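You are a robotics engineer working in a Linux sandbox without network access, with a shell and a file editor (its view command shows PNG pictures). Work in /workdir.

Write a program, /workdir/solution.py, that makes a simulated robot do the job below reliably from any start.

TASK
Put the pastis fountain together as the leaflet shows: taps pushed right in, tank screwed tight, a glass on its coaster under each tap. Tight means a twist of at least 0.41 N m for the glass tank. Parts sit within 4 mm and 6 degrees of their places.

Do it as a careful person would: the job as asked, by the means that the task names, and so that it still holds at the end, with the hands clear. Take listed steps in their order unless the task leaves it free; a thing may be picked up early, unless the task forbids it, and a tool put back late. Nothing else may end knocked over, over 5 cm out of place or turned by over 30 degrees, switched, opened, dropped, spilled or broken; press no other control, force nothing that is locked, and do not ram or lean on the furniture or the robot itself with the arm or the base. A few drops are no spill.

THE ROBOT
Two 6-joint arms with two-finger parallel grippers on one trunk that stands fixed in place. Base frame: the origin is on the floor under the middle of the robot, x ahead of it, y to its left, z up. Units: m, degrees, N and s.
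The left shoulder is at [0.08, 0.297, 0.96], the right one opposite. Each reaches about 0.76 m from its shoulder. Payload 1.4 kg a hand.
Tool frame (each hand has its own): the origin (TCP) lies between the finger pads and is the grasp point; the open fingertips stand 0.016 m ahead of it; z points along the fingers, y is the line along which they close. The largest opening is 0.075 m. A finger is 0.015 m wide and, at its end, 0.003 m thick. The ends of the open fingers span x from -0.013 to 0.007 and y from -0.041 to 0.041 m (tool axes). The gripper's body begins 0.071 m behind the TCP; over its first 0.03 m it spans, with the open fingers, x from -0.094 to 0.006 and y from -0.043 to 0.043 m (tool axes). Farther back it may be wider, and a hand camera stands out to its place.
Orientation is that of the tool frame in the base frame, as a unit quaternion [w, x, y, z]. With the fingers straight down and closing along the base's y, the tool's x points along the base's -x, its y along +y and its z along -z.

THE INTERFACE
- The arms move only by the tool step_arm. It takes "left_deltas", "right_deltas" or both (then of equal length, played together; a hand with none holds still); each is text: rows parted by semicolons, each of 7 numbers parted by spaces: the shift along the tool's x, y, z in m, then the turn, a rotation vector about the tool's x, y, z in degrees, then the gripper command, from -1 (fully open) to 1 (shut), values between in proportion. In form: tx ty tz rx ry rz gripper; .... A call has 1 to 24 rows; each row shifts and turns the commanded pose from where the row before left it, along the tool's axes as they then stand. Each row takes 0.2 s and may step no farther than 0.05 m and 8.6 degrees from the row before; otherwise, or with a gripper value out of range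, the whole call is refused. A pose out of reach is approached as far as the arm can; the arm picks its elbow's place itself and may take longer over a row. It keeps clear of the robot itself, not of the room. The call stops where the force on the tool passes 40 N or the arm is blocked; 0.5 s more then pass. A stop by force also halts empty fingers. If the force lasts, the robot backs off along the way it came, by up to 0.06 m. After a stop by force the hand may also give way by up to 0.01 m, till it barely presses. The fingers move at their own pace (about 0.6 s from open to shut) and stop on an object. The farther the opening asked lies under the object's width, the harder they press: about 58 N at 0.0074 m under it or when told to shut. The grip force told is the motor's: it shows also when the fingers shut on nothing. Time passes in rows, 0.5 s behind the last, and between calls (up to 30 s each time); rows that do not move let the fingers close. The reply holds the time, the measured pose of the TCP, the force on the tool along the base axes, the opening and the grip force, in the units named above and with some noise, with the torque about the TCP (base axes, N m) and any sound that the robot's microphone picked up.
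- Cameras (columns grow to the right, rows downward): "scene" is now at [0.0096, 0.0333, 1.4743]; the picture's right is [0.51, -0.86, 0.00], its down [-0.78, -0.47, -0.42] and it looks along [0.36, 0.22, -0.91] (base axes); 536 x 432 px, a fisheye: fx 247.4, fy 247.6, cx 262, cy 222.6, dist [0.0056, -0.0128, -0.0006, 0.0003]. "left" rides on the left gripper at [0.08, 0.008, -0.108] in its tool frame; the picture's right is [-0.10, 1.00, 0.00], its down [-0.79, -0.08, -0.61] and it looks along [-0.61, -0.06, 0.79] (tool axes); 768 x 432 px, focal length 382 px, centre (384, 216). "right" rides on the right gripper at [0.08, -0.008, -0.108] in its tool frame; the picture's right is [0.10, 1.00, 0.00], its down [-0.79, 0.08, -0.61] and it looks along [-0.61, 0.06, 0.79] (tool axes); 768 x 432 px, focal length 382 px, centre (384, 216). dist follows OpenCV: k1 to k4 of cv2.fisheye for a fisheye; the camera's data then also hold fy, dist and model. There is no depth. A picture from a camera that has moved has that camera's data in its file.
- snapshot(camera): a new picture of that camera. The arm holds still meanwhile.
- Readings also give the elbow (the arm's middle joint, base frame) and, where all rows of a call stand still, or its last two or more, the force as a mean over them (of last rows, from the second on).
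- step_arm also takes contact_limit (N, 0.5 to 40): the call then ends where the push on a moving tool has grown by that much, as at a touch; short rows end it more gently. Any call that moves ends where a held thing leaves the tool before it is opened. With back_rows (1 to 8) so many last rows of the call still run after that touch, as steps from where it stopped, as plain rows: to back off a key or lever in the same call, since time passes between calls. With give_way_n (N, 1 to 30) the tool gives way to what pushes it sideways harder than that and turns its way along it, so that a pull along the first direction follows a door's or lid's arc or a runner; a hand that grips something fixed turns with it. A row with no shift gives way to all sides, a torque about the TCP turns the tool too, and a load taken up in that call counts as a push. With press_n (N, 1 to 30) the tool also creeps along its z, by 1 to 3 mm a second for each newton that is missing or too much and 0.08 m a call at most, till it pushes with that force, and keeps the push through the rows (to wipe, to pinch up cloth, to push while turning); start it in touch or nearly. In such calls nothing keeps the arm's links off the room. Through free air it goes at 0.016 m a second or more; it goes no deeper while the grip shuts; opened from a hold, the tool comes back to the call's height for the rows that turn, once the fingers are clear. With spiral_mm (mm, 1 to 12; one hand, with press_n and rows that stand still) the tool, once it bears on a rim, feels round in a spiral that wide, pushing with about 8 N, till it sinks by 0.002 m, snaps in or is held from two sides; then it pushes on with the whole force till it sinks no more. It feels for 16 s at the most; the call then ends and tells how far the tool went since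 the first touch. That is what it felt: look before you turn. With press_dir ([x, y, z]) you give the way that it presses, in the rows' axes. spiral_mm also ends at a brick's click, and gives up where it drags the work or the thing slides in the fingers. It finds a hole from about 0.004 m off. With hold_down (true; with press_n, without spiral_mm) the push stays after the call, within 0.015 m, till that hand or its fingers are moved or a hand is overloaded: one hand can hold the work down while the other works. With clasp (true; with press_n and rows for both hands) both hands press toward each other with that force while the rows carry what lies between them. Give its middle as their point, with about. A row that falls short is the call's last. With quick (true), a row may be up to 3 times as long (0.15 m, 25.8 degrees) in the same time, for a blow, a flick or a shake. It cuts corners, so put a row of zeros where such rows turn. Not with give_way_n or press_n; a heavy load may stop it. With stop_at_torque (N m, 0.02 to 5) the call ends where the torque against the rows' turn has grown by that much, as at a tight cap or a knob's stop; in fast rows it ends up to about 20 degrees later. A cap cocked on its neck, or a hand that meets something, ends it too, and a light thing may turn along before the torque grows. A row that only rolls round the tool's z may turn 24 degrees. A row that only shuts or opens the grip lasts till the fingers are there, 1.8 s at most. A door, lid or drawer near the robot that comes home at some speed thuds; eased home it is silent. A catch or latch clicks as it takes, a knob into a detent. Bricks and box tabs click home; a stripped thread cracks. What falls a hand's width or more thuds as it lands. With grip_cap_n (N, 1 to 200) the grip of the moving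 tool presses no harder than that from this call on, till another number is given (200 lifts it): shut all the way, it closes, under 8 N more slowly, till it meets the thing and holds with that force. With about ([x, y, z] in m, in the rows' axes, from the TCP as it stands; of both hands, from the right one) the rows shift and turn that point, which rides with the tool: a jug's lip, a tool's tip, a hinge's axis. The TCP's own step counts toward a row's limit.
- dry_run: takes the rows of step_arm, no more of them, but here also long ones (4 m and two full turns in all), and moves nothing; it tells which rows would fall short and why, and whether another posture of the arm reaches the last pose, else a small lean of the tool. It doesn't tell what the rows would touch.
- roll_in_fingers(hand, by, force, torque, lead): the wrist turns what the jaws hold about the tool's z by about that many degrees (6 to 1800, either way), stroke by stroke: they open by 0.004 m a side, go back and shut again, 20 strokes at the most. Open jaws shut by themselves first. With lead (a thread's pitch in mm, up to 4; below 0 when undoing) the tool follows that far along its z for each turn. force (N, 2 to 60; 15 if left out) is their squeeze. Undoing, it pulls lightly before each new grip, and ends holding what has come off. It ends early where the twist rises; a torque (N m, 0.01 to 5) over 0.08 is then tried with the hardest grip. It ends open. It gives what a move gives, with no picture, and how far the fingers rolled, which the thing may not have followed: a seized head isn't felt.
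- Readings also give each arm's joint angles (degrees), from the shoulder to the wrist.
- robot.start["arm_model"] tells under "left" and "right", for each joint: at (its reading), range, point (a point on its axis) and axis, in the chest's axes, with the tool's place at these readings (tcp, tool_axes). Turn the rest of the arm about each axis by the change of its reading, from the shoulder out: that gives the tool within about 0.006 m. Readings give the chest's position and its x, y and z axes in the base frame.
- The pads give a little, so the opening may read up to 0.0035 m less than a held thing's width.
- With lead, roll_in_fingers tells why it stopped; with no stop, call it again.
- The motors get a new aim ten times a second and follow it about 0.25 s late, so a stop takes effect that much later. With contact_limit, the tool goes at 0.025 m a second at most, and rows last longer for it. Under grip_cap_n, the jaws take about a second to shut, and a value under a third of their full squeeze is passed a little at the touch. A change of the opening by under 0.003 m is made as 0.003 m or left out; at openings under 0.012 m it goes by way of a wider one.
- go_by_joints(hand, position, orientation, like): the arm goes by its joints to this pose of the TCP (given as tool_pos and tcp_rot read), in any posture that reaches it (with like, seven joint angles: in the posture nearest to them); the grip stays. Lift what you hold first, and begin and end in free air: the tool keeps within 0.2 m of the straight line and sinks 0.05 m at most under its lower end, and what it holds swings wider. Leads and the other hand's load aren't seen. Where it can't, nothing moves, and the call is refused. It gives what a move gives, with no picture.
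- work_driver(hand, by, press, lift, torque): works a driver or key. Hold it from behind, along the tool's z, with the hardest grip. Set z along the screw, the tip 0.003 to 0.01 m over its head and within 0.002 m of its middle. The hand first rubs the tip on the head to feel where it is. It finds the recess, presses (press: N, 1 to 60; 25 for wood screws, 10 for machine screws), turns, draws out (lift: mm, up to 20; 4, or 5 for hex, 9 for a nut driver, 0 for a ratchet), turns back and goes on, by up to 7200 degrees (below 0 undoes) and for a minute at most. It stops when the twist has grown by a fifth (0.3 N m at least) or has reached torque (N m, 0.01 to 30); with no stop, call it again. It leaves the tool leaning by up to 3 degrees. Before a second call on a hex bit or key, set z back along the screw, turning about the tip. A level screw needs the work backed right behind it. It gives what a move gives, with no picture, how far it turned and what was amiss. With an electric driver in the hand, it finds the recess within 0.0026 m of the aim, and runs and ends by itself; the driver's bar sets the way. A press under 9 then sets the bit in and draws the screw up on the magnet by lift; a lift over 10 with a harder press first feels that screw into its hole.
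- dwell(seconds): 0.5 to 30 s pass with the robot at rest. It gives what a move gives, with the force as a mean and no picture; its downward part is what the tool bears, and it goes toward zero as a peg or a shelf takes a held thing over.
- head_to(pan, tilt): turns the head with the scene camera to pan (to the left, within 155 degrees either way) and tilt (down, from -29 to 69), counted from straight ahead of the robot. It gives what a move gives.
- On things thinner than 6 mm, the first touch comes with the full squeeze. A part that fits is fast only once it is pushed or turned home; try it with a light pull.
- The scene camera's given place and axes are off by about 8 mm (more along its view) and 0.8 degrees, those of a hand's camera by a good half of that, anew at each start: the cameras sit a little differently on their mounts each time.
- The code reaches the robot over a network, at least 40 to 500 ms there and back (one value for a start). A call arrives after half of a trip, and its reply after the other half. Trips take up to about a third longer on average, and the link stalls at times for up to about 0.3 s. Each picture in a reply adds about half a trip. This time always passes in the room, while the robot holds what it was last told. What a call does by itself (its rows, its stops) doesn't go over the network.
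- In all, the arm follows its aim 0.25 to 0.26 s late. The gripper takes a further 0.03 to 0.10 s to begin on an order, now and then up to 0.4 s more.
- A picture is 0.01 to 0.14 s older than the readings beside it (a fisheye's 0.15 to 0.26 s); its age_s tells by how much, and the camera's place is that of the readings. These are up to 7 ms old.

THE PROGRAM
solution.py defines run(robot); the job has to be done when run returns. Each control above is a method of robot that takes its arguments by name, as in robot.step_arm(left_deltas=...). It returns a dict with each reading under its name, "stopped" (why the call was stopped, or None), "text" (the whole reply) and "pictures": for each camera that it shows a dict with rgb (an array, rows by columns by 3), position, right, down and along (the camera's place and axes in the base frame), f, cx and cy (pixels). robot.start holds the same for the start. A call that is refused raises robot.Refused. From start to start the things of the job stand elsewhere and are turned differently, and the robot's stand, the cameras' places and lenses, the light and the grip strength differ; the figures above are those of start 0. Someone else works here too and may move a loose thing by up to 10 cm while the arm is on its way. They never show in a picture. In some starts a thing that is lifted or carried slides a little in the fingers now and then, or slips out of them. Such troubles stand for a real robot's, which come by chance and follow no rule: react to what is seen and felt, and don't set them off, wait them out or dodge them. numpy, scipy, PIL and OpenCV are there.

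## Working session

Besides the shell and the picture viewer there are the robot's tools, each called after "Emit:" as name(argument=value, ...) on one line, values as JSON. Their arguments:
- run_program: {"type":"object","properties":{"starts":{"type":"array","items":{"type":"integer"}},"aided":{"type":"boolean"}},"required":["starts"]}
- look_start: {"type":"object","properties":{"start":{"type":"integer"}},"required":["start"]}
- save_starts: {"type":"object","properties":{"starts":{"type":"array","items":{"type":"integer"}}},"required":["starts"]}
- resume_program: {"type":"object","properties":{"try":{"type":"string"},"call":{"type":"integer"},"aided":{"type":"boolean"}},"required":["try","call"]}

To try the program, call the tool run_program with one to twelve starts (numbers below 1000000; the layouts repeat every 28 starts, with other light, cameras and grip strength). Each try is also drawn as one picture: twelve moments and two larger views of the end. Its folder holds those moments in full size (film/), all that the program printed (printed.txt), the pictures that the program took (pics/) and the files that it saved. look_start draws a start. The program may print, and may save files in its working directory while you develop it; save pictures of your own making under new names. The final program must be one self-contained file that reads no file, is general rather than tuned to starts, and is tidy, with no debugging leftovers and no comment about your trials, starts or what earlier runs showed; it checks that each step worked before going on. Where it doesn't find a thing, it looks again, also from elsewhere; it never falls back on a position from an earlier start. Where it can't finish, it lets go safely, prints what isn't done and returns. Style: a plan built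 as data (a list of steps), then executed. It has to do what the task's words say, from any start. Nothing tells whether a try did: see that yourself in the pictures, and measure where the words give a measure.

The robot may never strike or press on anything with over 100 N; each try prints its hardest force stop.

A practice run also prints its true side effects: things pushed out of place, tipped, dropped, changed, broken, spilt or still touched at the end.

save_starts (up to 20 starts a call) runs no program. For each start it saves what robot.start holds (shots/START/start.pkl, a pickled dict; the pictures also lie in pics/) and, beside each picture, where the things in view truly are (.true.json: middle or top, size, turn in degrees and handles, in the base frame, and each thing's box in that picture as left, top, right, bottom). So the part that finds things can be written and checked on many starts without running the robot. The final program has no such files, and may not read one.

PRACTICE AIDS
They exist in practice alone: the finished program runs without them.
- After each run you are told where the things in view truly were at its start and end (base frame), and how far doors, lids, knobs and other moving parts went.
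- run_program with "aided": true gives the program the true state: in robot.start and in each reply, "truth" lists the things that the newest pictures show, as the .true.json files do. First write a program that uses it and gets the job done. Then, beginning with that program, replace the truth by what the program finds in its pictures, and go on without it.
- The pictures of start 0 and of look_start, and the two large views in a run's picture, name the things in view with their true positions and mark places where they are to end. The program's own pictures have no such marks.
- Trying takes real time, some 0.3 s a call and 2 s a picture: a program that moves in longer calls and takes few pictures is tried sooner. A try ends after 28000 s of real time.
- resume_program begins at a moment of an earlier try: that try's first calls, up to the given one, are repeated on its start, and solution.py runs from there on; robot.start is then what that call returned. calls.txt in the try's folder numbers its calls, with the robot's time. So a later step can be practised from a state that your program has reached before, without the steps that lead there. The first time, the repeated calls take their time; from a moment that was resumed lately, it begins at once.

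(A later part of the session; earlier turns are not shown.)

```bash
cd /workdir && cat src/p9_job.py
```

```text
# ---------------------------------------------------------------- the job

TIGHT = 0.72  # N m to screw the tank to, well over the 0.41 asked for
PITCH = 0.0025


class Step:
    """A step of the leaflet: a part goes on a seat, which is given in the frame of an earlier step's part.

    The part enters against the direction out, over a depth, and is pressed home with a force in N.
    A screwed part ends lower by the length of its thread, and its hand has to be free to sweep some degrees.
    """

    def __init__(self, name, action, kind, base=None, seat=np.eye(4), depth=0.0, force=2.0, out=UP, thread=0.0, sweep=0):
        self.name, self.action, self.kind, self.base, self.seat = name, action, kind, base, seat
        self.depth, self.force, self.out, self.thread, self.sweep = depth, force, np.array(out, float), thread, sweep
        self.hover = depth + thread + 0.02
        self.on_foot = base.on_foot @ seat if base else seat


class Job:
    """Carries out the steps of a plan."""

    def __init__(self, robot, plan):
        self.rig, self.plan = Rig(robot), plan
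        self.room = Room(self.rig.arms)
        self.parts = {}  # the thing that was chosen for each step

    # moving about

    def other(self, arm):
        return self.rig.arms[OTHER[arm.hand]]

    def move(self, arm, tool):
        self.rig.follow(arm, self.room.way(arm, arm.chain.solve(tool)))

    def park(self, arm):
        parked = mirrored(arm.hand, *PARKED)
        if distance(arm.tool, parked) > 0.03:
            self.move(arm, parked)

    # looking

    def survey(self):
        """Looks over the table with both hands, calibrates the arms and finds the parts."""
        views = []
        for arm in self.rig.arms.values():
            self.rig.line(self.other(arm), mirrored(OTHER[arm.hand], *PARKED), 0.03)
            for outlook in SURVEY:
                self.rig.line(arm, mirrored(arm.hand, *outlook), 0.03)
                views.append(self.rig.picture(arm))
        calibrate(views, {hand: fit_mount([view for view in views if view.arm.hand == hand]) for hand in HANDS})
        self.room.board, things = find_parts([step.kind for step in self.plan], views)
        self.room.things = things + [Thing(kind, self.room.board @ place) for kind, place in FITTINGS]

    def screens(self, thing):
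        return [solid for other in self.room.things if other is not thing and other.kind.mass
                and np.linalg.norm(other.middle - thing.middle) < 0.2 for solid in other.solids]

    def refit(self, thing, view, doubt=0.003):
        """Corrects the place of a thing that stands still from a picture."""
        slant = 4 if tilt_of(thing.place) > 8 else 0.7
        fit = refine(thing.shape, thing.place, [view], [doubt, doubt, doubt * 0.6, slant, slant, 2], 16,
                     pose(thing.middle), self.screens(thing))
        if fit.support < 0.55 * thing.kind.clarity:
            raise Missing(thing)
        thing.place = fit.place

    def refit_load(self, arm, view):
        """Corrects the pose of the thing in a hand from a picture."""
        thing = arm.load
        spread = [0.002, 0.0005, 0.002, 1.5, 4, 2] if view.arm is arm else [0.002, 0.002, 0.002, 2, 3, 2]
        fit = refine(thing.shape, thing.place, [view], spread, 14, arm.tool @ thing.grip.pad, self.screens(thing))
        if fit.support < 0.45 * thing.kind.clarity:
            raise Trouble(f"the {thing.kind.name} does not show in the hand")
        thing.place, thing.hold = fit.place, inverse(arm.tool) @ fit.place

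    def watch(self, arm, thing, beside=()):
        """Brings a hand's camera to where it shows a thing from the side, clear of some postures of the other arm."""
        tools = np.array([shift(*thing.middle) @ turn_z(SIDE[arm.hand] * -heading) @ shift(-back, 0, 0.035) @ pointing(0, lean)
                          for heading in range(0, 136, 15) for back in (0.11, 0.14) for lean in (25, 35, 45)])
        costs = strain(arm, tools, 0, self.room, beside=beside)
        view = copy.copy(arm.view)
        for index in np.flatnonzero(np.isfinite(costs)):
            view.camera, view.width = tools[index] @ arm.mount, FULL_OPENING
            points = carry(thing.place, outline(thing.shape, carry(inverse(thing.place), view.eye))[0])
            costs[index] += 6 * (1 - view.sees(points, self.screens(thing)).mean()) + 2 * abs(unit(view.eye - thing.middle)[0])
        if not np.isfinite(costs.min()):
            raise Trouble(f"the {thing.kind.name} cannot be seen from the side")
        self.rig.fingers(arm, FULL_OPENING)
        self.move(arm, tools[np.argmin(costs)])

    def seat(self, step):
        return self.parts[step.base].place @ step.seat

    def offset(self, step):
        """How far a step's part is out of its seat, aside of it and turned from it."""
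        error = inverse(self.seat(step)) @ self.parts[step].place
        out = error[:3, 3] @ step.out
        turned = min(angle_between(error, turn) for turn in step.kind.turns) if step.kind.period else tilt_of(error)
        return out, np.linalg.norm(error[:3, 3] - out * step.out), turned

    def check(self, step, view):
        """Raises unless a picture shows a step's part in its seat."""
        self.refit(self.parts[step.base], view, 0.002)
        self.refit(self.parts[step], view, 0.002)
        out, aside, turned = self.offset(step)
        if out > 0.002 or aside > 0.0032 or turned > 5:
            raise Trouble(f"the {step.kind.name} is not in its seat")

    # handling

    def take(self, hold):
        arm, thing, grip = hold.arm, hold.thing, hold.grip
        self.rig.fingers(arm, grip.opening)
        self.move(arm, thing.place @ hold.tool @ shift(z=-STAND_OFF))
        self.refit(thing, self.rig.picture(arm))
        goal = thing.place @ hold.tool
        if distance(arm.tool, goal @ shift(z=-STAND_OFF)) > 0.004:
            self.rig.line(arm, goal @ shift(z=-STAND_OFF))
        self.rig.line(arm, goal, 0.015)
        self.rig.settle(arm, goal, 0.001)
        self.rig.fingers(arm, 0, grip.force)
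        if not -0.005 < arm.width - grip.width < 0.003:
            self.release(arm, grip)
            raise Missing(thing)
        arm.load, thing.grip, thing.hold, thing.on_stand = thing, grip, inverse(hold.tool), False
        self.rig.line(arm, shift(z=LIFT) @ goal, 0.012)
        self.refit_load(arm, self.rig.picture(arm))

    def release(self, arm, grip):
        if arm.load:
            arm.unload()
        self.rig.fingers(arm, grip.opening)
        self.rig.line(arm, arm.tool @ shift(z=-STAND_OFF), 0.015)

    def best_turn(self, arm, step, seat):
        """The turn on its seat in which the thing in a hand is easiest to put there."""
        thing = arm.load
        costs = strain(arm, seat @ thing.kind.turns @ inverse(thing.hold), seat[:3, :3] @ step.out * step.hover,
                       self.room, thing.grip.opening)
        costs = over_sweep(costs, step.sweep, 0)
        if not np.isfinite(costs.min()):
            raise Trouble(f"the {thing.kind.name} cannot be put in its place as it is held")
        return thing.kind.turns[np.argmin(costs)]

    def set_down(self, arm, step, place):
        """Stands the thing in a hand on the board."""
        thing = arm.load
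        goal = place @ self.best_turn(arm, step, place) @ inverse(thing.hold)
        self.move(arm, shift(z=LIFT) @ goal)
        self.rig.line(arm, goal, 0.006, push=0)
        self.rig.press(arm, -1.0 * UP)
        self.release(arm, thing.grip)
        self.refit(thing, self.rig.picture(arm), 0.005)

    def insert(self, arm, step):
        """Puts the thing in a hand on its seat and keeps hold of it. Returns the hand whose camera watched."""
        thing, base, watcher = arm.load, self.parts[step.base], arm
        turn = self.best_turn(arm, step, self.seat(step))
        if step.sweep:
            watcher = self.other(arm)
            sweep = [self.seat(step) @ turn @ turn_z(-share * step.sweep) @ inverse(thing.hold) for share in (0, 0.5, 1)]
            self.watch(watcher, base, arm.chain.solve(np.array(sweep)))

        def tool_at(out):
            return self.seat(step) @ shift(*step.out * (step.thread + out)) @ turn @ inverse(thing.hold)

        def look():
            view = self.rig.picture(watcher)
            self.refit_load(arm, view)
            self.refit(base, view)

        self.move(arm, tool_at(step.depth + 0.02))
        for _ in range(3):
            look()
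            self.rig.line(arm, tool_at(step.depth + 0.006), 0.01)
            for _ in range(3):
                self.rig.settle(arm, tool_at(step.depth + 0.005), point=thing.hold[:3, 3])
                look()
                if self.offset(step)[1] < 0.001:
                    break
            self.rig.line(arm, tool_at(-0.001), 0.005, push=0)
            self.rig.press(arm, -step.force * self.seat(step)[:3, :3] @ step.out, thing.place[:3, 3])
            self.rig.press(arm)
            look()
            out, aside, _ = self.offset(step)
            if out - step.thread < 0.002 and aside < 0.003:
                return watcher
            self.rig.line(arm, tool_at(step.depth + 0.012), 0.008)
        raise Trouble(f"the {thing.kind.name} does not go into its seat")

    def choose(self, step):
        """The hold on the part for a step; of like parts, the one that leaves the least trouble in all."""
        if step not in self.parts:
            steps = [own for own in self.plan if own.kind is step.kind and own not in self.parts]
            things = [thing for thing in self.room.things if thing.kind is step.kind and thing not in self.parts.values()]
            if len(things) > 1:
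                orders, costs = sharing_costs(self.room, things, steps, {own: self.seat(own)[None] for own in steps})
                things = orders[np.argmin(costs)]
            self.parts[step] = things[0]
        return best_hold(self.room, self.parts[step], step, self.seat(step))

    # the actions of the plan

    def stand(self, step):
        """Stands the foot where the hands can do the later steps."""
        foot = self.parts[step] = next(thing for thing in self.room.things if thing.kind is step.kind)
        later = [own for own in self.plan if own.base]
        places, gaps = free_places(self.room, foot, grid((-0.09, 0.07), (-0.16, 0.17), 0.015), range(-90, 90, 10))
        places, gaps = places[gaps > 0.012], gaps[gaps > 0.012]
        costs = foot_costs(self.room, places, later) + 0.02 / gaps
        places, costs = places[np.isfinite(costs)], costs[np.isfinite(costs)]
        foot.place = foot.place @ turn_z(180 * (foot.place[0, 0] < 0))
        if foot_costs(self.room, foot.place[None], later)[0] < costs.min(initial=np.inf) + 2:
            return
        costs = costs + 0.5 * hold_table(self.room, foot, step, places, False)[1].min(1, initial=np.inf)
        if not np.isfinite(costs).any():
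            raise Trouble("there is no place for the foot where the taps can be reached")
        place = places[np.argmin(costs)]
        hold = best_hold(self.room, foot, step, place)
        self.park(self.other(hold.arm))
        self.take(hold)
        self.set_down(hold.arm, step, place)
        foot.place = foot.place @ turn_z(180 * (foot.place[0, 0] < 0))

    def fit(self, step):
        """Takes a part and puts it on its seat."""
        hold = self.choose(step)
        arm, thing = hold.arm, hold.thing
        self.park(self.other(arm))
        self.take(hold)
        self.insert(arm, step)
        self.release(arm, hold.grip)
        self.check(step, self.rig.picture(arm))
        if thing.kind.period:
            thing.place = min(thing.place @ thing.kind.turns, key=lambda own: angle_between(own, self.seat(step)))

    def screw(self, step):
        """Takes the tank, sets it on the thread and turns it tight while the other hand's camera watches."""
        hold = self.choose(step)
        arm, watcher = hold.arm, self.other(hold.arm)
        self.park(watcher)
        self.take(hold)
        self.insert(arm, step)
        self.tighten(arm, step, hold.grip)
        self.release(arm, hold.grip)
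        self.check(step, self.rig.picture(watcher))

    def tighten(self, arm, step, grip):
        """Turns the part in a hand clockwise, stroke by stroke, until it resists with the torque wanted."""
        first = arm.tool
        axis = pose(carry(first, grip.pad[:3, 3]), self.seat(step)[:3, :3])
        thing, turned, angle, twist = arm.unload(), 0, 0, 0

        def posture(angle):
            sunk = min(turned * PITCH / 360, step.thread)
            return arm.chain.solve(axis @ shift(z=-sunk) @ turn_z(-angle) @ inverse(axis) @ first)

        while twist < TIGHT:
            if turned > 360 * (step.thread / PITCH + 2.5):
                raise Trouble(f"the thread of the {thing.kind.name} does not take")
            if angle > step.sweep - 6:
                self.rig.press(arm)
                self.rig.fingers(arm, grip.width + 0.012)
                self.rig.follow(arm, [posture(angle * (1 - share)) for share in eased(14)])
                self.rig.fingers(arm, 0, grip.force)
                angle = 0
            snug = twist > 0.25
            if snug:
                self.rig.fingers(arm, 0)
            way = [posture(angle + more) for more in ((3,) if snug else (4, 8, 12))]
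            before = arm.joints
            self.rig.follow(arm, way, arm.lead_for(way[-1], -step.force * UP, -snug * twist * UP, axis[:3, 3]))
            twist = -arm.twist(way[-1] - before, axis)
            gained = -spin_of(arm.tool @ inverse(first))[2] - angle
            angle, turned = angle + gained, turned + gained
        self.rig.press(arm)
        thing.place = self.seat(step)

    def perform(self, step):
        step.action(self, step)

    def run(self):
        self.survey()
        for step in self.plan:
            self.perform(step)
        for arm in self.rig.arms.values():
            self.park(arm)


def leaflet():
    """The steps of the leaflet, in its order. The foot's x axis points away from the robot."""
    foot = Step("foot", Job.stand, FOOT)
    coasters = [Step(f"{name} coaster", Job.fit, COASTER, foot, shift(x, 0, 0.016), depth=0.002)
                for name, x in (("far", 0.072), ("near", -0.072))]
    glasses = [Step(f"{name} glass", Job.fit, GLASS, coaster, shift(z=0.004), depth=0.01)
               for name, coaster in zip(("far", "near"), coasters)]
    block = Step("tap block", Job.fit, BLOCK, foot, shift(z=0.122), depth=0.017, force=3)
    taps = [Step(f"{name} tap", Job.fit, TAP, block, turn_z(yaw) @ shift(0.028, 0, 0.012), depth=0.017, force=8, out=(1, 0, 0))
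            for name, yaw in (("far", 0), ("near", 180))]
    seal = Step("seal", Job.fit, SEAL, block, shift(z=0.027), depth=0.013)
    tank = Step("tank", Job.screw, TANK, block, shift(z=0.0314), depth=0.003, thread=0.0075, sweep=75)
    sieve = Step("sieve", Job.fit, SIEVE, tank, shift(z=0.071), depth=0.029)
    lid = Step("lid", Job.fit, LID, sieve, shift(z=0.0365), depth=0.0065)
    return [foot, *coasters, *glasses, block, *taps, seal, tank, sieve, lid]


def run(robot):
    Job(robot, leaflet()).run()
```

```bash
cd /workdir && cat src/p3_shapes.py src/p4_parts.py src/p5_sight.py
```

```text
# ---------------------------------------------------------------- solids, given in millimetres

SPACING = 0.0016  # between the points of an outline
CREASE = np.cos(np.radians(33))


def along_lines(starts, ends):
    """Evenly spaced points on straight lines, with their directions and the line that each lies on."""
    counts = np.maximum(np.round(np.linalg.norm(ends - starts, axis=1) / SPACING).astype(int), 1)
    line = np.repeat(np.arange(len(counts)), counts)
    share = (np.arange(len(line)) - (np.cumsum(counts) - counts)[line] + 0.5) / counts[line]
    return starts[line] + share[:, None] * (ends - starts)[line], unit(ends - starts)[line], line


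class Lathe:
    """A solid of revolution. Its closed profile of (radius, height) corners runs outward first, then upward."""

    def __init__(self, profile, frame=np.eye(4), clear=False):
        self.frame, self.clear = frame, clear
        self.corners = np.array(profile, float) / 1000
        self.sides = np.roll(self.corners, -1, 0) - self.corners
        self.normals = unit(self.sides[:, ::-1] * [1, -1])
        self.walls = ConvexHull(np.vstack([self.corners, self.corners * [-1, 1]])).equations
        counts = np.round(2 * np.pi * self.corners[:, 0] / SPACING).astype(int)
        self.ring = np.repeat(np.arange(len(counts)), counts)
        angles = np.concatenate([np.linspace(0, 2 * np.pi, count, endpoint=False) for count in counts])
        self.outward = np.c_[np.cos(angles), np.sin(angles), 0 * angles]

    @staticmethod
    def swept(flat, outward):
        return flat[:, :1] * outward + flat[:, 1:] * UP

    def outline(self, eye):
        """Points, directions and outward normals of the rims and silhouettes that face an eye."""
        points = self.swept(self.corners[self.ring], self.outward)
        before, after = (self.swept(self.normals[self.ring - back], self.outward) for back in (1, 0))
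        facing = [((eye - points) * normal).sum(1) > 0 for normal in (before, after)]
        sharp = (before * after).sum(1) < CREASE
        shown = (facing[0] != facing[1]) | (sharp & (facing[0] | self.clear))
        found = [(points[shown], np.cross(UP, self.outward[shown]), unit(before + after)[shown])]
        with np.errstate(divide="ignore", invalid="ignore"):
            cosine = (self.corners[:, 0] - self.normals[:, 1] / self.normals[:, 0] * (eye[2] - self.corners[:, 1]))
            cosine /= np.hypot(*eye[:2])
        for sign in (1, -1):
            own = np.flatnonzero((abs(cosine) < 1) & (self.corners[:, 0] + self.sides[:, 0] / 2 > 0))
            angles = np.arctan2(eye[1], eye[0]) + sign * np.arccos(cosine[own])
            outward = np.c_[np.cos(angles), np.sin(angles), 0 * angles]
            points, directions, line = along_lines(self.swept(self.corners[own], outward),
                                                   self.swept((self.corners + self.sides)[own], outward))
            found.append((points, directions, self.swept(self.normals[own], outward)[line]))
        return [np.vstack(column) for column in zip(*found)]

    def hides(self, points, eye):
        """Whether the solid lies between each point and the eye."""
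        ray = eye - points
        (radius, height), (out, up) = self.corners.T[..., None], self.sides.T[..., None]
        up = np.where(abs(up) < 1e-6, 1e-6, up)
        start, growth = radius + out / up * (points[:, 2] - height), out / up * ray[:, 2]
        a = (ray[:, :2] ** 2).sum(1) - growth ** 2
        b = (ray[:, :2] * points[:, :2]).sum(1) - start * growth
        square = b ** 2 - a * ((points[:, :2] ** 2).sum(1) - start ** 2)
        share = (-b + np.array([-1, 1])[:, None, None] * np.sqrt(np.maximum(square, 0))) / a
        level = (points[:, 2] + share * ray[:, 2] - height) / up
        return ((square > 0) & (share > 0) & (share < 1) & (level > 0) & (level < 1)).any((0, 1))

    def gap(self, points):
        """About how far points lie outside the solid, its hollows filled."""
        flat = np.stack([np.hypot(points[..., 0], points[..., 1]), points[..., 2]], -1)
        return (flat @ self.walls[:, :2].T + self.walls[:, 2]).max(-1)


class Hull:
    """A convex solid, from its corners."""

    def __init__(self, corners, frame=np.eye(4), clear=False):
        self.frame, self.clear = frame, clear
        self.corners = np.array(corners, float) / 1000
        hull = ConvexHull(self.corners)
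        self.walls = np.unique(hull.equations.round(7), axis=0)
        face, corner = np.nonzero(hull.neighbors > np.arange(len(hull.simplices))[:, None])
        normals = np.stack([hull.equations[face, :3], hull.equations[hull.neighbors[face, corner], :3]], 1)
        ends = np.stack([hull.simplices[face, corner - 1], hull.simplices[face, corner - 2]], 1)
        bent = normals.prod(1).sum(1) < 0.99999
        self.points, self.directions, line = along_lines(*self.corners[ends[bent].T])
        self.normals = normals[bent][line]

    def outline(self, eye):
        facing = ((eye - self.points)[:, None] * self.normals).sum(2) > 0
        shown = (facing[:, 0] != facing[:, 1]) | (facing[:, 0] & (self.normals.prod(1).sum(1) < CREASE))
        return self.points[shown], self.directions[shown], unit(self.normals[shown].sum(1))

    def hides(self, points, eye):
        near, far = (place @ self.walls[:, :3].T + self.walls[:, 3] for place in (points, eye))
        share = near / np.where(near == far, 1e-12, near - far)
        return np.where(near >= far, share, 0).max(1, initial=0) < np.where(near < far, share, 1).min(1, initial=1)

    def gap(self, points):
        return (points @ self.walls[:, :3].T + self.walls[:, 3]).max(-1)


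def rod(radius, low, high, frame=np.eye(4)):
    return Lathe([(0, low), (radius, low), (radius, high), (0, high)], frame)


def box(xs, ys, zs, frame=np.eye(4)):
    return Hull(list(itertools.product(xs, ys, zs)), frame)


def outline(solids, eye):
    """Points and directions of the edges of solids that an eye sees."""
    found = []
    for solid in solids:
        points, directions, normals = solid.outline(carry(inverse(solid.frame), eye))
        found.append((carry(solid.frame, points), directions @ solid.frame[:3, :3].T, normals @ solid.frame[:3, :3].T))
    points, directions, normals = (np.vstack(column) for column in zip(*found))
    shown = ~hidden(solids, points + 0.0003 * normals, eye)
    return points[shown], directions[shown]


def hidden(solids, points, eye):
    result = np.zeros(len(points), bool)
    for solid in solids:
        if not solid.clear:
            back = inverse(solid.frame)
            result |= solid.hides(carry(back, points), carry(back, eye))
    return result


def gap(solids, points):
    return np.min([solid.gap(carry(inverse(solid.frame), points)) for solid in solids], 0)


def moved(solids, frame):
    copies = [copy.copy(solid) for solid in solids]
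    for solid in copies:
        solid.frame = frame @ solid.frame
    return copies


# ---------------------------------------------------------------- the shapes of the hand and the parts

# a finger's corners in the tool frame; y counts outward from half the opening
BLADE = [(6.5, -0.8, 12.2), (6.5, 2, 12.2), (-5.9, 0.1, 13.7), (-5.9, 2, 13.7), (8.6, 2.2, -56), (6, 14, -56),
         (-67.9, 3.4, -56), (-67.9, 9.4, -56), (-21.6, 0.3, -4), (-21.6, 3.3, -4)]
WEDGE = [(7.4, 4.9, -11), (6.4, 2.4, -11), (-26, 3.9, -11), (7.7, 23.2, -56), (7.7, 4, -56), (-58, 14.5, -56),
         (-58, 6, -56)]


@functools.lru_cache(64)
def finger_solids(width):
    return [Hull(np.array(corners) * [1, side, 1] + [0, side * width * 500, 0])
            for corners in (BLADE, WEDGE) for side in (1, -1)]


@functools.lru_cache(64)
def hand_screens(hand, width):
    """Solids a little larger than what the hand hides from its camera."""
    half = width * 500
    grown = [Hull([np.add(corner, step) * [1, side, 1] + [0, side * half, 0] for corner in corners
                   for step in ((0.7, 0.7, 0.7), (-0.7, -0.7, 0.7))]) for corners in (BLADE, WEDGE) for side in (1, -1)]
    roots = [box((-90, 9), (side * (half + 1), side * (half + 26)), (-75, -55)) for side in (1, -1)]
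    return grown + roots + [box((-90, 9), (SIDE[hand] * (half - 37), SIDE[hand] * (half + 26)), (-90, -62))]


@functools.lru_cache(64)
def hand_balls(width):
    """Balls (x, y, z, radius) in the tool frame that fill the fingers, the gripper and its camera."""
    chains = [((4.7, 1.5, 14.4), (-4.3, 1.5, 14.4), 1.6, 1.6, 3), ((4.7, 2, 8), (4.5, 3, -11), 2, 3, 4),
              ((-8.5, 2, 8), (-25, 3, -11), 2, 3, 5), ((3.5, 4.5, -18), (-2, 13, -53), 4.5, 11, 5),
              ((-29, 4, -18), (-56, 11, -52), 4, 9, 6), ((-4, 2.5, -3), (-27, 12, -50), 2.5, 10, 6),
              ((-3, 14, -62), (-84, 14, -62), 12, 11, 6)]
    finger = np.vstack([np.linspace((*start, first), (*end, last), count) for start, end, first, last, count in chains])
    balls = [(finger + [0, width * 500, 0, 0]) * [1, side, 1, 1] for side in (1, -1)]
    balls.append([(x, y, -82, 18) for x in np.linspace(-79, -9, 4) for y in np.linspace(-29, 29, 4)])
    balls.append([(-44, 0, -115, 33), (-44, 0, -140, 33), (-44, 0, -166, 40), (-80, 0, -105, 18)])
    balls.append([(84, 0, -113, 24), (58, 0, -120, 12), (35, 0, -124, 12), (10, 0, -128, 12)])
    return np.vstack(balls) / 1000


def squares(*levels):
    """The corners of a square bar along z, from (height, half width) pairs."""
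    return [(x * half, y * half, z) for z, half in levels for x in (1, -1) for y in (1, -1)]


TURN_STEP = 15  # degrees between the turns in which a round part is tried


class Kind:
    """A kind of part, with z up in its frame.

    clarity is the share of its outline that pictures usually show, period the turn about z after which it looks
    the same (0: any), and stand the solids of the holder that it comes on.
    """

    def __init__(self, name, solids, mass=0.0, clarity=1.0, period=0, stand=()):
        self.name, self.solids, self.mass, self.clarity = name, solids, mass, clarity
        self.period, self.stand = period, list(stand)
        eyes = np.vstack([np.eye(3), -np.eye(3)]) + 0.3
        points = np.vstack([outline(solids, eye)[0] for eye in eyes])
        self.points = points[np.unique(np.floor(points / 0.007), axis=0, return_index=True)[1]]
        self.middle = (points.min(0) + points.max(0)) / 2
        self.radius = np.linalg.norm(points - self.middle, axis=1).max()
        self.turns = np.array([turn_z(angle) for angle in range(0, 360, period or TURN_STEP)])


ALONG_X = turn_y(90)
FOOT = Kind("foot", [
    box((-118, 118), (-51.7, 51.7), (0, 16)),
    Lathe([(0, 16), (26.8, 16), (26.8, 19.5), (14.9, 28), (7.7, 39.3), (0, 39.3)]),
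    Lathe([(0, 38), (7.4, 38), (12.8, 56.8), (8.7, 85), (6.6, 111), (0, 111)]),
    Lathe([(0, 110), (6.2, 110), (12.8, 117.6), (12.8, 122), (0, 122)]),
    Hull(squares((121, 6), (136.6, 6), (139, 4.3))),
    *(Lathe([(31.9, 16), (34.1, 16), (34.1, 18), (31.9, 18)], shift(x)) for x in (-0.072, 0.072))], 1.15, 0.6, 180)
COASTER = Kind("coaster", [Lathe([(0, 0), (29, 0), (29, 14), (26, 14), (24.2, 4), (0, 4)])], 0.03, 0.75)
GLASS = Kind("glass", [
    Lathe([(0, 0), (21, 0), (28, 74), (0, 74)], clear=True), Lathe([(26.9, 62), (27.1, 62), (27.4, 67), (27.2, 67)]),
    Lathe([(0, 9.8), (19.3, 9.8), (0, 9.9)], clear=True)], 0.1, 0.45)
BLOCK = Kind("block", [
    box((-27.8, 27.8), (-13.8, 13.8), (0, 24)),
    Lathe([(0, 23), (15.5, 23), (15.5, 27), (8.8, 27), (8.8, 37.5), (7.1, 40), (0, 40)]),
    *(box((27 * side, 27.82 * side), (-4.4, 4.4), (7.6, 16.4)) for side in (1, -1))], 0.28, 0.52, 180)
TAP = Kind("tap", [
    Hull(squares((-17, 2.8), (-15.4, 4.5), (0.5, 4.5)), ALONG_X),
    Lathe([(0, 0), (8, 0), (8, 3.2), (4.7, 3.2), (4.7, 37), (0, 37)], ALONG_X),
    Lathe([(0, -6), (7.8, -6), (8.5, 9.3), (2.9, 11.3), (2.9, 15), (0, 15)], shift(0.02)),
    Hull([(20 + x * (2.8 - cut[0]), y * (12.9 - cut[1]), 20.7 + z * (6.4 - cut[2])) for cut in 1.2 - 1.2 * np.eye(3)
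          for x, y, z in itertools.product((1, -1), repeat=3)]),
    rod(3.5, 36, 43, ALONG_X), rod(3.5, -16.4, -0.5, shift(0.044))], 0.04, 0.48, 360,
    [box((-15.7, -2), (4.9, 8.8), (-22, 3.5)), box((-15.7, -2), (-8.8, -4.9), (-22, 3.5)),
     box((30.2, 35), (-8.5, 8.5), (-22, -4.9))])
SEAL = Kind("seal", [Lathe([(10.1, 0), (18.3, 0), (18.3, 5), (10.1, 5)])], 0.005, 0.68, 0,
            [Lathe([(0, -10), (14, -10), (14, 0), (8, 0), (8, 6), (0, 6)])])
TANK = Kind("tank", [
    Lathe([(0, 0), (17, 0), (17, 12), (20.3, 15), (0, 15)]),
    Lathe([(0, 11), (18, 11), (31.5, 20), (40.2, 30), (45.7, 42), (46.8, 52), (43.7, 63), (34.8, 74), (28.4, 85), (0, 85)],
          clear=True),
    Lathe([(26.2, 85), (28.4, 85), (28.4, 100), (26.2, 100)])], 0.3, 0.57)
SIEVE = Kind("sieve", [Lathe([(0, 0), (22, 0), (24.7, 4.5), (24.7, 29), (28.5, 29), (28.5, 43), (26.5, 43), (25, 40.5),
                              (25, 32), (21.5, 32), (21.5, 3), (0, 3)])], 0.05, 0.62)
LID = Kind("lid", [
    Lathe([(0, 0), (23.4, 0), (23.4, 6.5), (29.5, 6.5), (29.5, 9.5), (15, 17), (3, 21), (0, 21)]),
    Lathe([(0, 20), (3, 20), (3, 26.7), (8.3, 26.7), (8.3, 37.7), (3.9, 42), (0, 42)])], 0.04, 0.72)
BOARD = box((-165, 165), (-440, 440), (-12, 0))
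STANDS = [(SEAL, shift(-0.115, 0.36, 0.01)), (TAP, shift(-0.115, -0.27, 0.022) @ turn_z(-90)),
          (TAP, shift(-0.035, -0.27, 0.022) @ turn_z(-90))]  # where the board holds parts
FITTINGS = [(Kind("holder", kind.stand), place) for kind, place in STANDS] + [(Kind("stud", [rod(8, 0, 12)]), shift(-0.01, 0.31))]


class Grip:
    """A way to hold a part. The jaws close along the part's y axis turned by a heading, round a point on its x axis.

    Lengths are in mm: floor is how low on the part the fingertips go, depth where on the pads the part's upright
    axis crosses them. force is the squeeze in N.
    """

    def __init__(self, width, floor, depth, force, heading=0, x=0, leans=(0, 10, 20, 30, 38, 45, 52), penalty=0.0):
        self.width, self.force, self.leans, self.penalty = width / 1000, force, np.array(leans), penalty
        self.opening = min(self.width + 0.02, FULL_OPENING)
        self.pad = shift(z=depth / 1000)
        heights = floor + (16 - depth) * np.cos(np.radians(leans)) + 5.5 * abs(np.sin(np.radians(leans)))
        self.tools = np.array([shift(x / 1000, 0, height / 1000) @ pointing(heading, lean) @ inverse(self.pad)
                               for height, lean in zip(heights, leans)])


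GRIPS = {
    FOOT: [Grip(12, 124.5, 9, 200, heading) for heading in (0, 90)],
    COASTER: [Grip(58, 5, 11, 20)],
    GLASS: [Grip(55, 52, 3, 18)],
    BLOCK: [Grip(56, 6, 7, 40, 90), Grip(28, 6, 7, 40, 0, -19, penalty=1.5)],
    TAP: [Grip(width, floor, 10, 200, heading, 20, range(-20, 53, 8), penalty)
          for width, floor, headings, penalty in ((5.6, 13, (90, -90), 0), (25.8, 14, (0, 180), 0.5)) for heading in headings],
    SEAL: [Grip(37, -1.5, 13, 4)],
    TANK: [Grip(57, 87, 10, 30)],
    SIEVE: [Grip(57, 31.5, 10, 20)],
    LID: [Grip(16.6, 26, 9, 25)],
}


# ---------------------------------------------------------------- pictures, and fitting shapes to their edges

COLOUR_MIX = np.array([[0.4, 0.4, 0.2], [0.8, 0, -0.8], [1.2, -1.2, 0]], np.float32)  # lightness and two hues


class View:
    """A picture of a hand camera, with the camera's true place."""

    def __init__(self, arm, picture):
        self.arm, self.joints, self.width = arm, arm.joints.copy(), arm.width
        self.rgb = np.ascontiguousarray(picture["rgb"])
        self.focal, self.centre = picture["f"], np.array([picture["cx"], picture["cy"]]) - 0.5
        self.camera = arm.tool @ arm.mount

    @property
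    def eye(self):
        return self.camera[:3, 3]

    @property
    def tool(self):
        return self.camera @ inverse(self.arm.mount)

    def project(self, points):
        local = carry(inverse(self.camera), points)
        return local[..., :2] / np.maximum(local[..., 2:], 0.01) * self.focal + self.centre

    def frames(self, pixels, margin=4):
        return ((pixels > margin) & (pixels < np.array(self.rgb.shape[1::-1]) - 1 - margin)).all(-1)

    def sees(self, points, screens=()):
        """Whether points lie in the picture, hidden neither by the hand nor by other solids."""
        hand = moved(hand_screens(self.arm.hand, self.width), self.tool)
        return self.frames(self.project(points)) & ~hidden(hand + list(screens), points, self.eye)

    def open_pixels(self):
        """A mask of the pixels that the hand does not cover."""
        mask = np.full(self.rgb.shape[:2], 255, np.uint8)
        for solid in moved(hand_screens(self.arm.hand, self.width), self.tool):
            corners = self.project(carry(solid.frame, solid.corners)).astype(np.int32)
            cv2.fillConvexPoly(mask, cv2.convexHull(corners), 0)
        return mask

    def colours(self, pixels):
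        flat = pixels.reshape(-1, pixels.shape[-2], 2).astype(np.float32)
        values = cv2.remap(self.rgb.astype(np.float32), flat, None, cv2.INTER_LINEAR, borderMode=cv2.BORDER_REPLICATE)
        return values.reshape(pixels.shape[:-1] + (3,))

    def edges_across(self, pixels, normals, reach):
        """Offsets and strengths (0 to 1) of the best edges that cross each normal within reach."""
        offsets = np.arange(-reach - 3, reach + 3.1, 0.5)
        sideways = np.array([-1.5, 0, 1.5])[:, None, None] * (normals[:, ::-1] * [1, -1])
        strips = self.colours((pixels + sideways)[:, :, None] + offsets[:, None] * normals[:, None])
        level = ndimage.uniform_filter1d(strips.mean((0, 3)), 9, axis=1) + 25
        strips = strips @ COLOUR_MIX.T
        across = np.linalg.norm(ndimage.gaussian_filter1d(strips.mean(0), 1.4, axis=1, order=1), axis=2) * 2
        along = np.linalg.norm(ndimage.gaussian_filter1d(strips[2] - strips[0], 1.4, axis=1), axis=2) / 3
        before, middle, after = across[:, 4:-6], across[:, 5:-5], across[:, 6:-4]
        contrast = (np.maximum(across - 1.5 * along - 1, 0) / level)[:, 5:-5]
        strength = contrast ** 2 / (contrast ** 2 + 0.045 ** 2) * ((middle > before) & (middle >= after))
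        places = offsets[5:-5] + 0.25 * (after - before) / np.maximum(2 * middle - before - after, 1e-6)
        best = np.argsort(-strength, axis=1)[:, :2 + int(reach / 2)]
        return np.take_along_axis(places, best, 1).clip(-99, 99), np.take_along_axis(strength, best, 1)

    def edge_map(self):
        """At half size and for eight directions: how clearly an edge runs that way nearby; NaN behind the hand."""
        smooth = cv2.GaussianBlur(self.rgb.astype(np.float32), (0, 0), 0.9)
        level = cv2.blur(smooth.mean(2), (5, 5)) + 25
        down, right = np.gradient(smooth @ COLOUR_MIX.T, axis=(0, 1))
        angles = np.linspace(0, np.pi, 8, endpoint=False, dtype=np.float32)
        across = np.stack([np.linalg.norm(np.cos(angle) * down - np.sin(angle) * right, axis=2) for angle in angles], 2)
        contrast = np.maximum(across - 1.5 * np.roll(across, 4, 2) - 1, 0) / level[..., None]
        strength = ndimage.maximum_filter(contrast ** 2 / (contrast ** 2 + 0.04 ** 2), (4, 4, 1))[::2, ::2]
        strength = ndimage.gaussian_filter(strength, (1.1, 1.1, 0))
        strength -= 0.7 * ndimage.uniform_filter(strength.mean(2), 9)[..., None]
        strength[self.open_pixels()[::2, ::2] == 0] = np.nan
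        strength[[0, -1]] = strength[:, [0, -1]] = np.nan
        return strength.astype(np.float16)


class Fit:
    """Where a shape was found. support is the share of its outline that lies on edges in the pictures."""

    def __init__(self, place, support=0.0, points=0, covariance=np.eye(6)):
        self.place, self.support, self.points, self.covariance = place, support, points, covariance


def sample_edges(solids, place, pivot, view, reach, screens, bare):
    """For the outline that a view shows: its shift per unit nudge about the pivot, and the edges near it."""
    points, directions = outline(solids, carry(inverse(place), view.eye))
    points, directions = carry(place, points), directions @ place[:3, :3].T
    pixels = view.project(points)
    tangents = view.project(points + SPACING * directions) - pixels
    lengths = np.linalg.norm(tangents, axis=1)
    kept = (view.frames(pixels) if bare else view.sees(points, screens)) & (lengths > 0.3)
    kept &= np.diff(np.floor(np.cumsum(np.minimum(lengths / 3, 1))), prepend=0) > 0
    if kept.sum() < 8:
        return None
    points, pixels, normals = points[kept], pixels[kept], unit(tangents[kept, ::-1] * [1, -1])
    depth = (points - view.eye) @ view.camera[:3, 2]
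    slope = np.c_[normals * view.focal, -(normals * (pixels - view.centre)).sum(1)] / depth[:, None]
    slope = slope @ view.camera[:3, :3].T
    slope = np.c_[slope @ pivot[:3, :3], np.radians(np.cross(points - pivot[:3, 3], slope)) @ pivot[:3, :3]]
    return (slope, normals, *view.edges_across(pixels, normals, reach))


def refine(solids, guess, views, spread, reach=8, pivot=None, screens=(), wobble=1.0, bare=False):
    """Fits a shape to the edges of pictures.

    spread is the guess's doubt along and about the pivot's axes (m and degrees), reach the first search
    distance in pixels and wobble the doubt of each camera's aim in pixels. screens may hide the shape.
    """
    pivot = guess if pivot is None else pivot
    random = np.random.default_rng(0)
    prior = np.r_[spread, np.full(2 * len(views), wobble if len(views) > 1 else 0.01)] ** -2.0
    values, place = np.zeros(len(prior)), guess
    for turn, reach in enumerate([reach, max(reach / 2, 3), 3]):
        blocks = []
        for index, view in enumerate(views):
            own = pose((pivot @ nudge(values))[:3, 3], pivot[:3, :3])
            sample = sample_edges(solids, place, own, view, reach + (len(views) > 1), screens, bare)
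            if sample:
                slope = np.zeros((len(sample[0]), len(prior)))
                slope[:, :6], slope[:, 6 + 2 * index:8 + 2 * index] = sample[:2]
                blocks.append((slope, sample[2] + (sample[0] @ values[:6])[:, None], sample[3]))
        if not blocks:
            return Fit(guess)
        slope, offsets, strengths = (np.vstack(column) for column in zip(*blocks))
        starts = values[None]
        if turn == 0:
            scatter = np.linalg.inv(slope[:, :6].T @ slope[:, :6] / len(slope) / (reach / 4) ** 2 + np.diag(prior[:6]))
            starts = np.zeros((int(1.5 * reach), len(prior)))
            starts[1:, :6] = random.normal(size=(len(starts) - 1, 6)) @ np.linalg.cholesky(scatter).T
        for width in np.geomspace(max(reach / 3.5, 1.3), 0.8, 9):
            misses = offsets - (starts @ slope.T)[..., None]
            pulls = strengths * np.exp(-0.5 * (misses / width) ** 2)
            total = pulls.sum(2)
            weights = total / (total + 0.25) / width ** 2 / 3
            normal = (slope.T * weights[:, None]) @ slope + np.diag(prior)
            pull = (weights * (pulls * misses).sum(2) / (total + 1e-9)) @ slope - prior * starts
            starts = starts + 1.3 * np.linalg.solve(normal, pull[..., None])[..., 0]
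        best = np.argmax(np.log(total + 0.25).sum(1) / 3 - 0.5 * starts ** 2 @ prior)
        values = starts[best]
        place = pivot @ nudge(values) @ inverse(pivot) @ guess
    return Fit(place, pulls[best].max(1).mean(), len(slope), np.linalg.inv(normal[best])[:6, :6])
```

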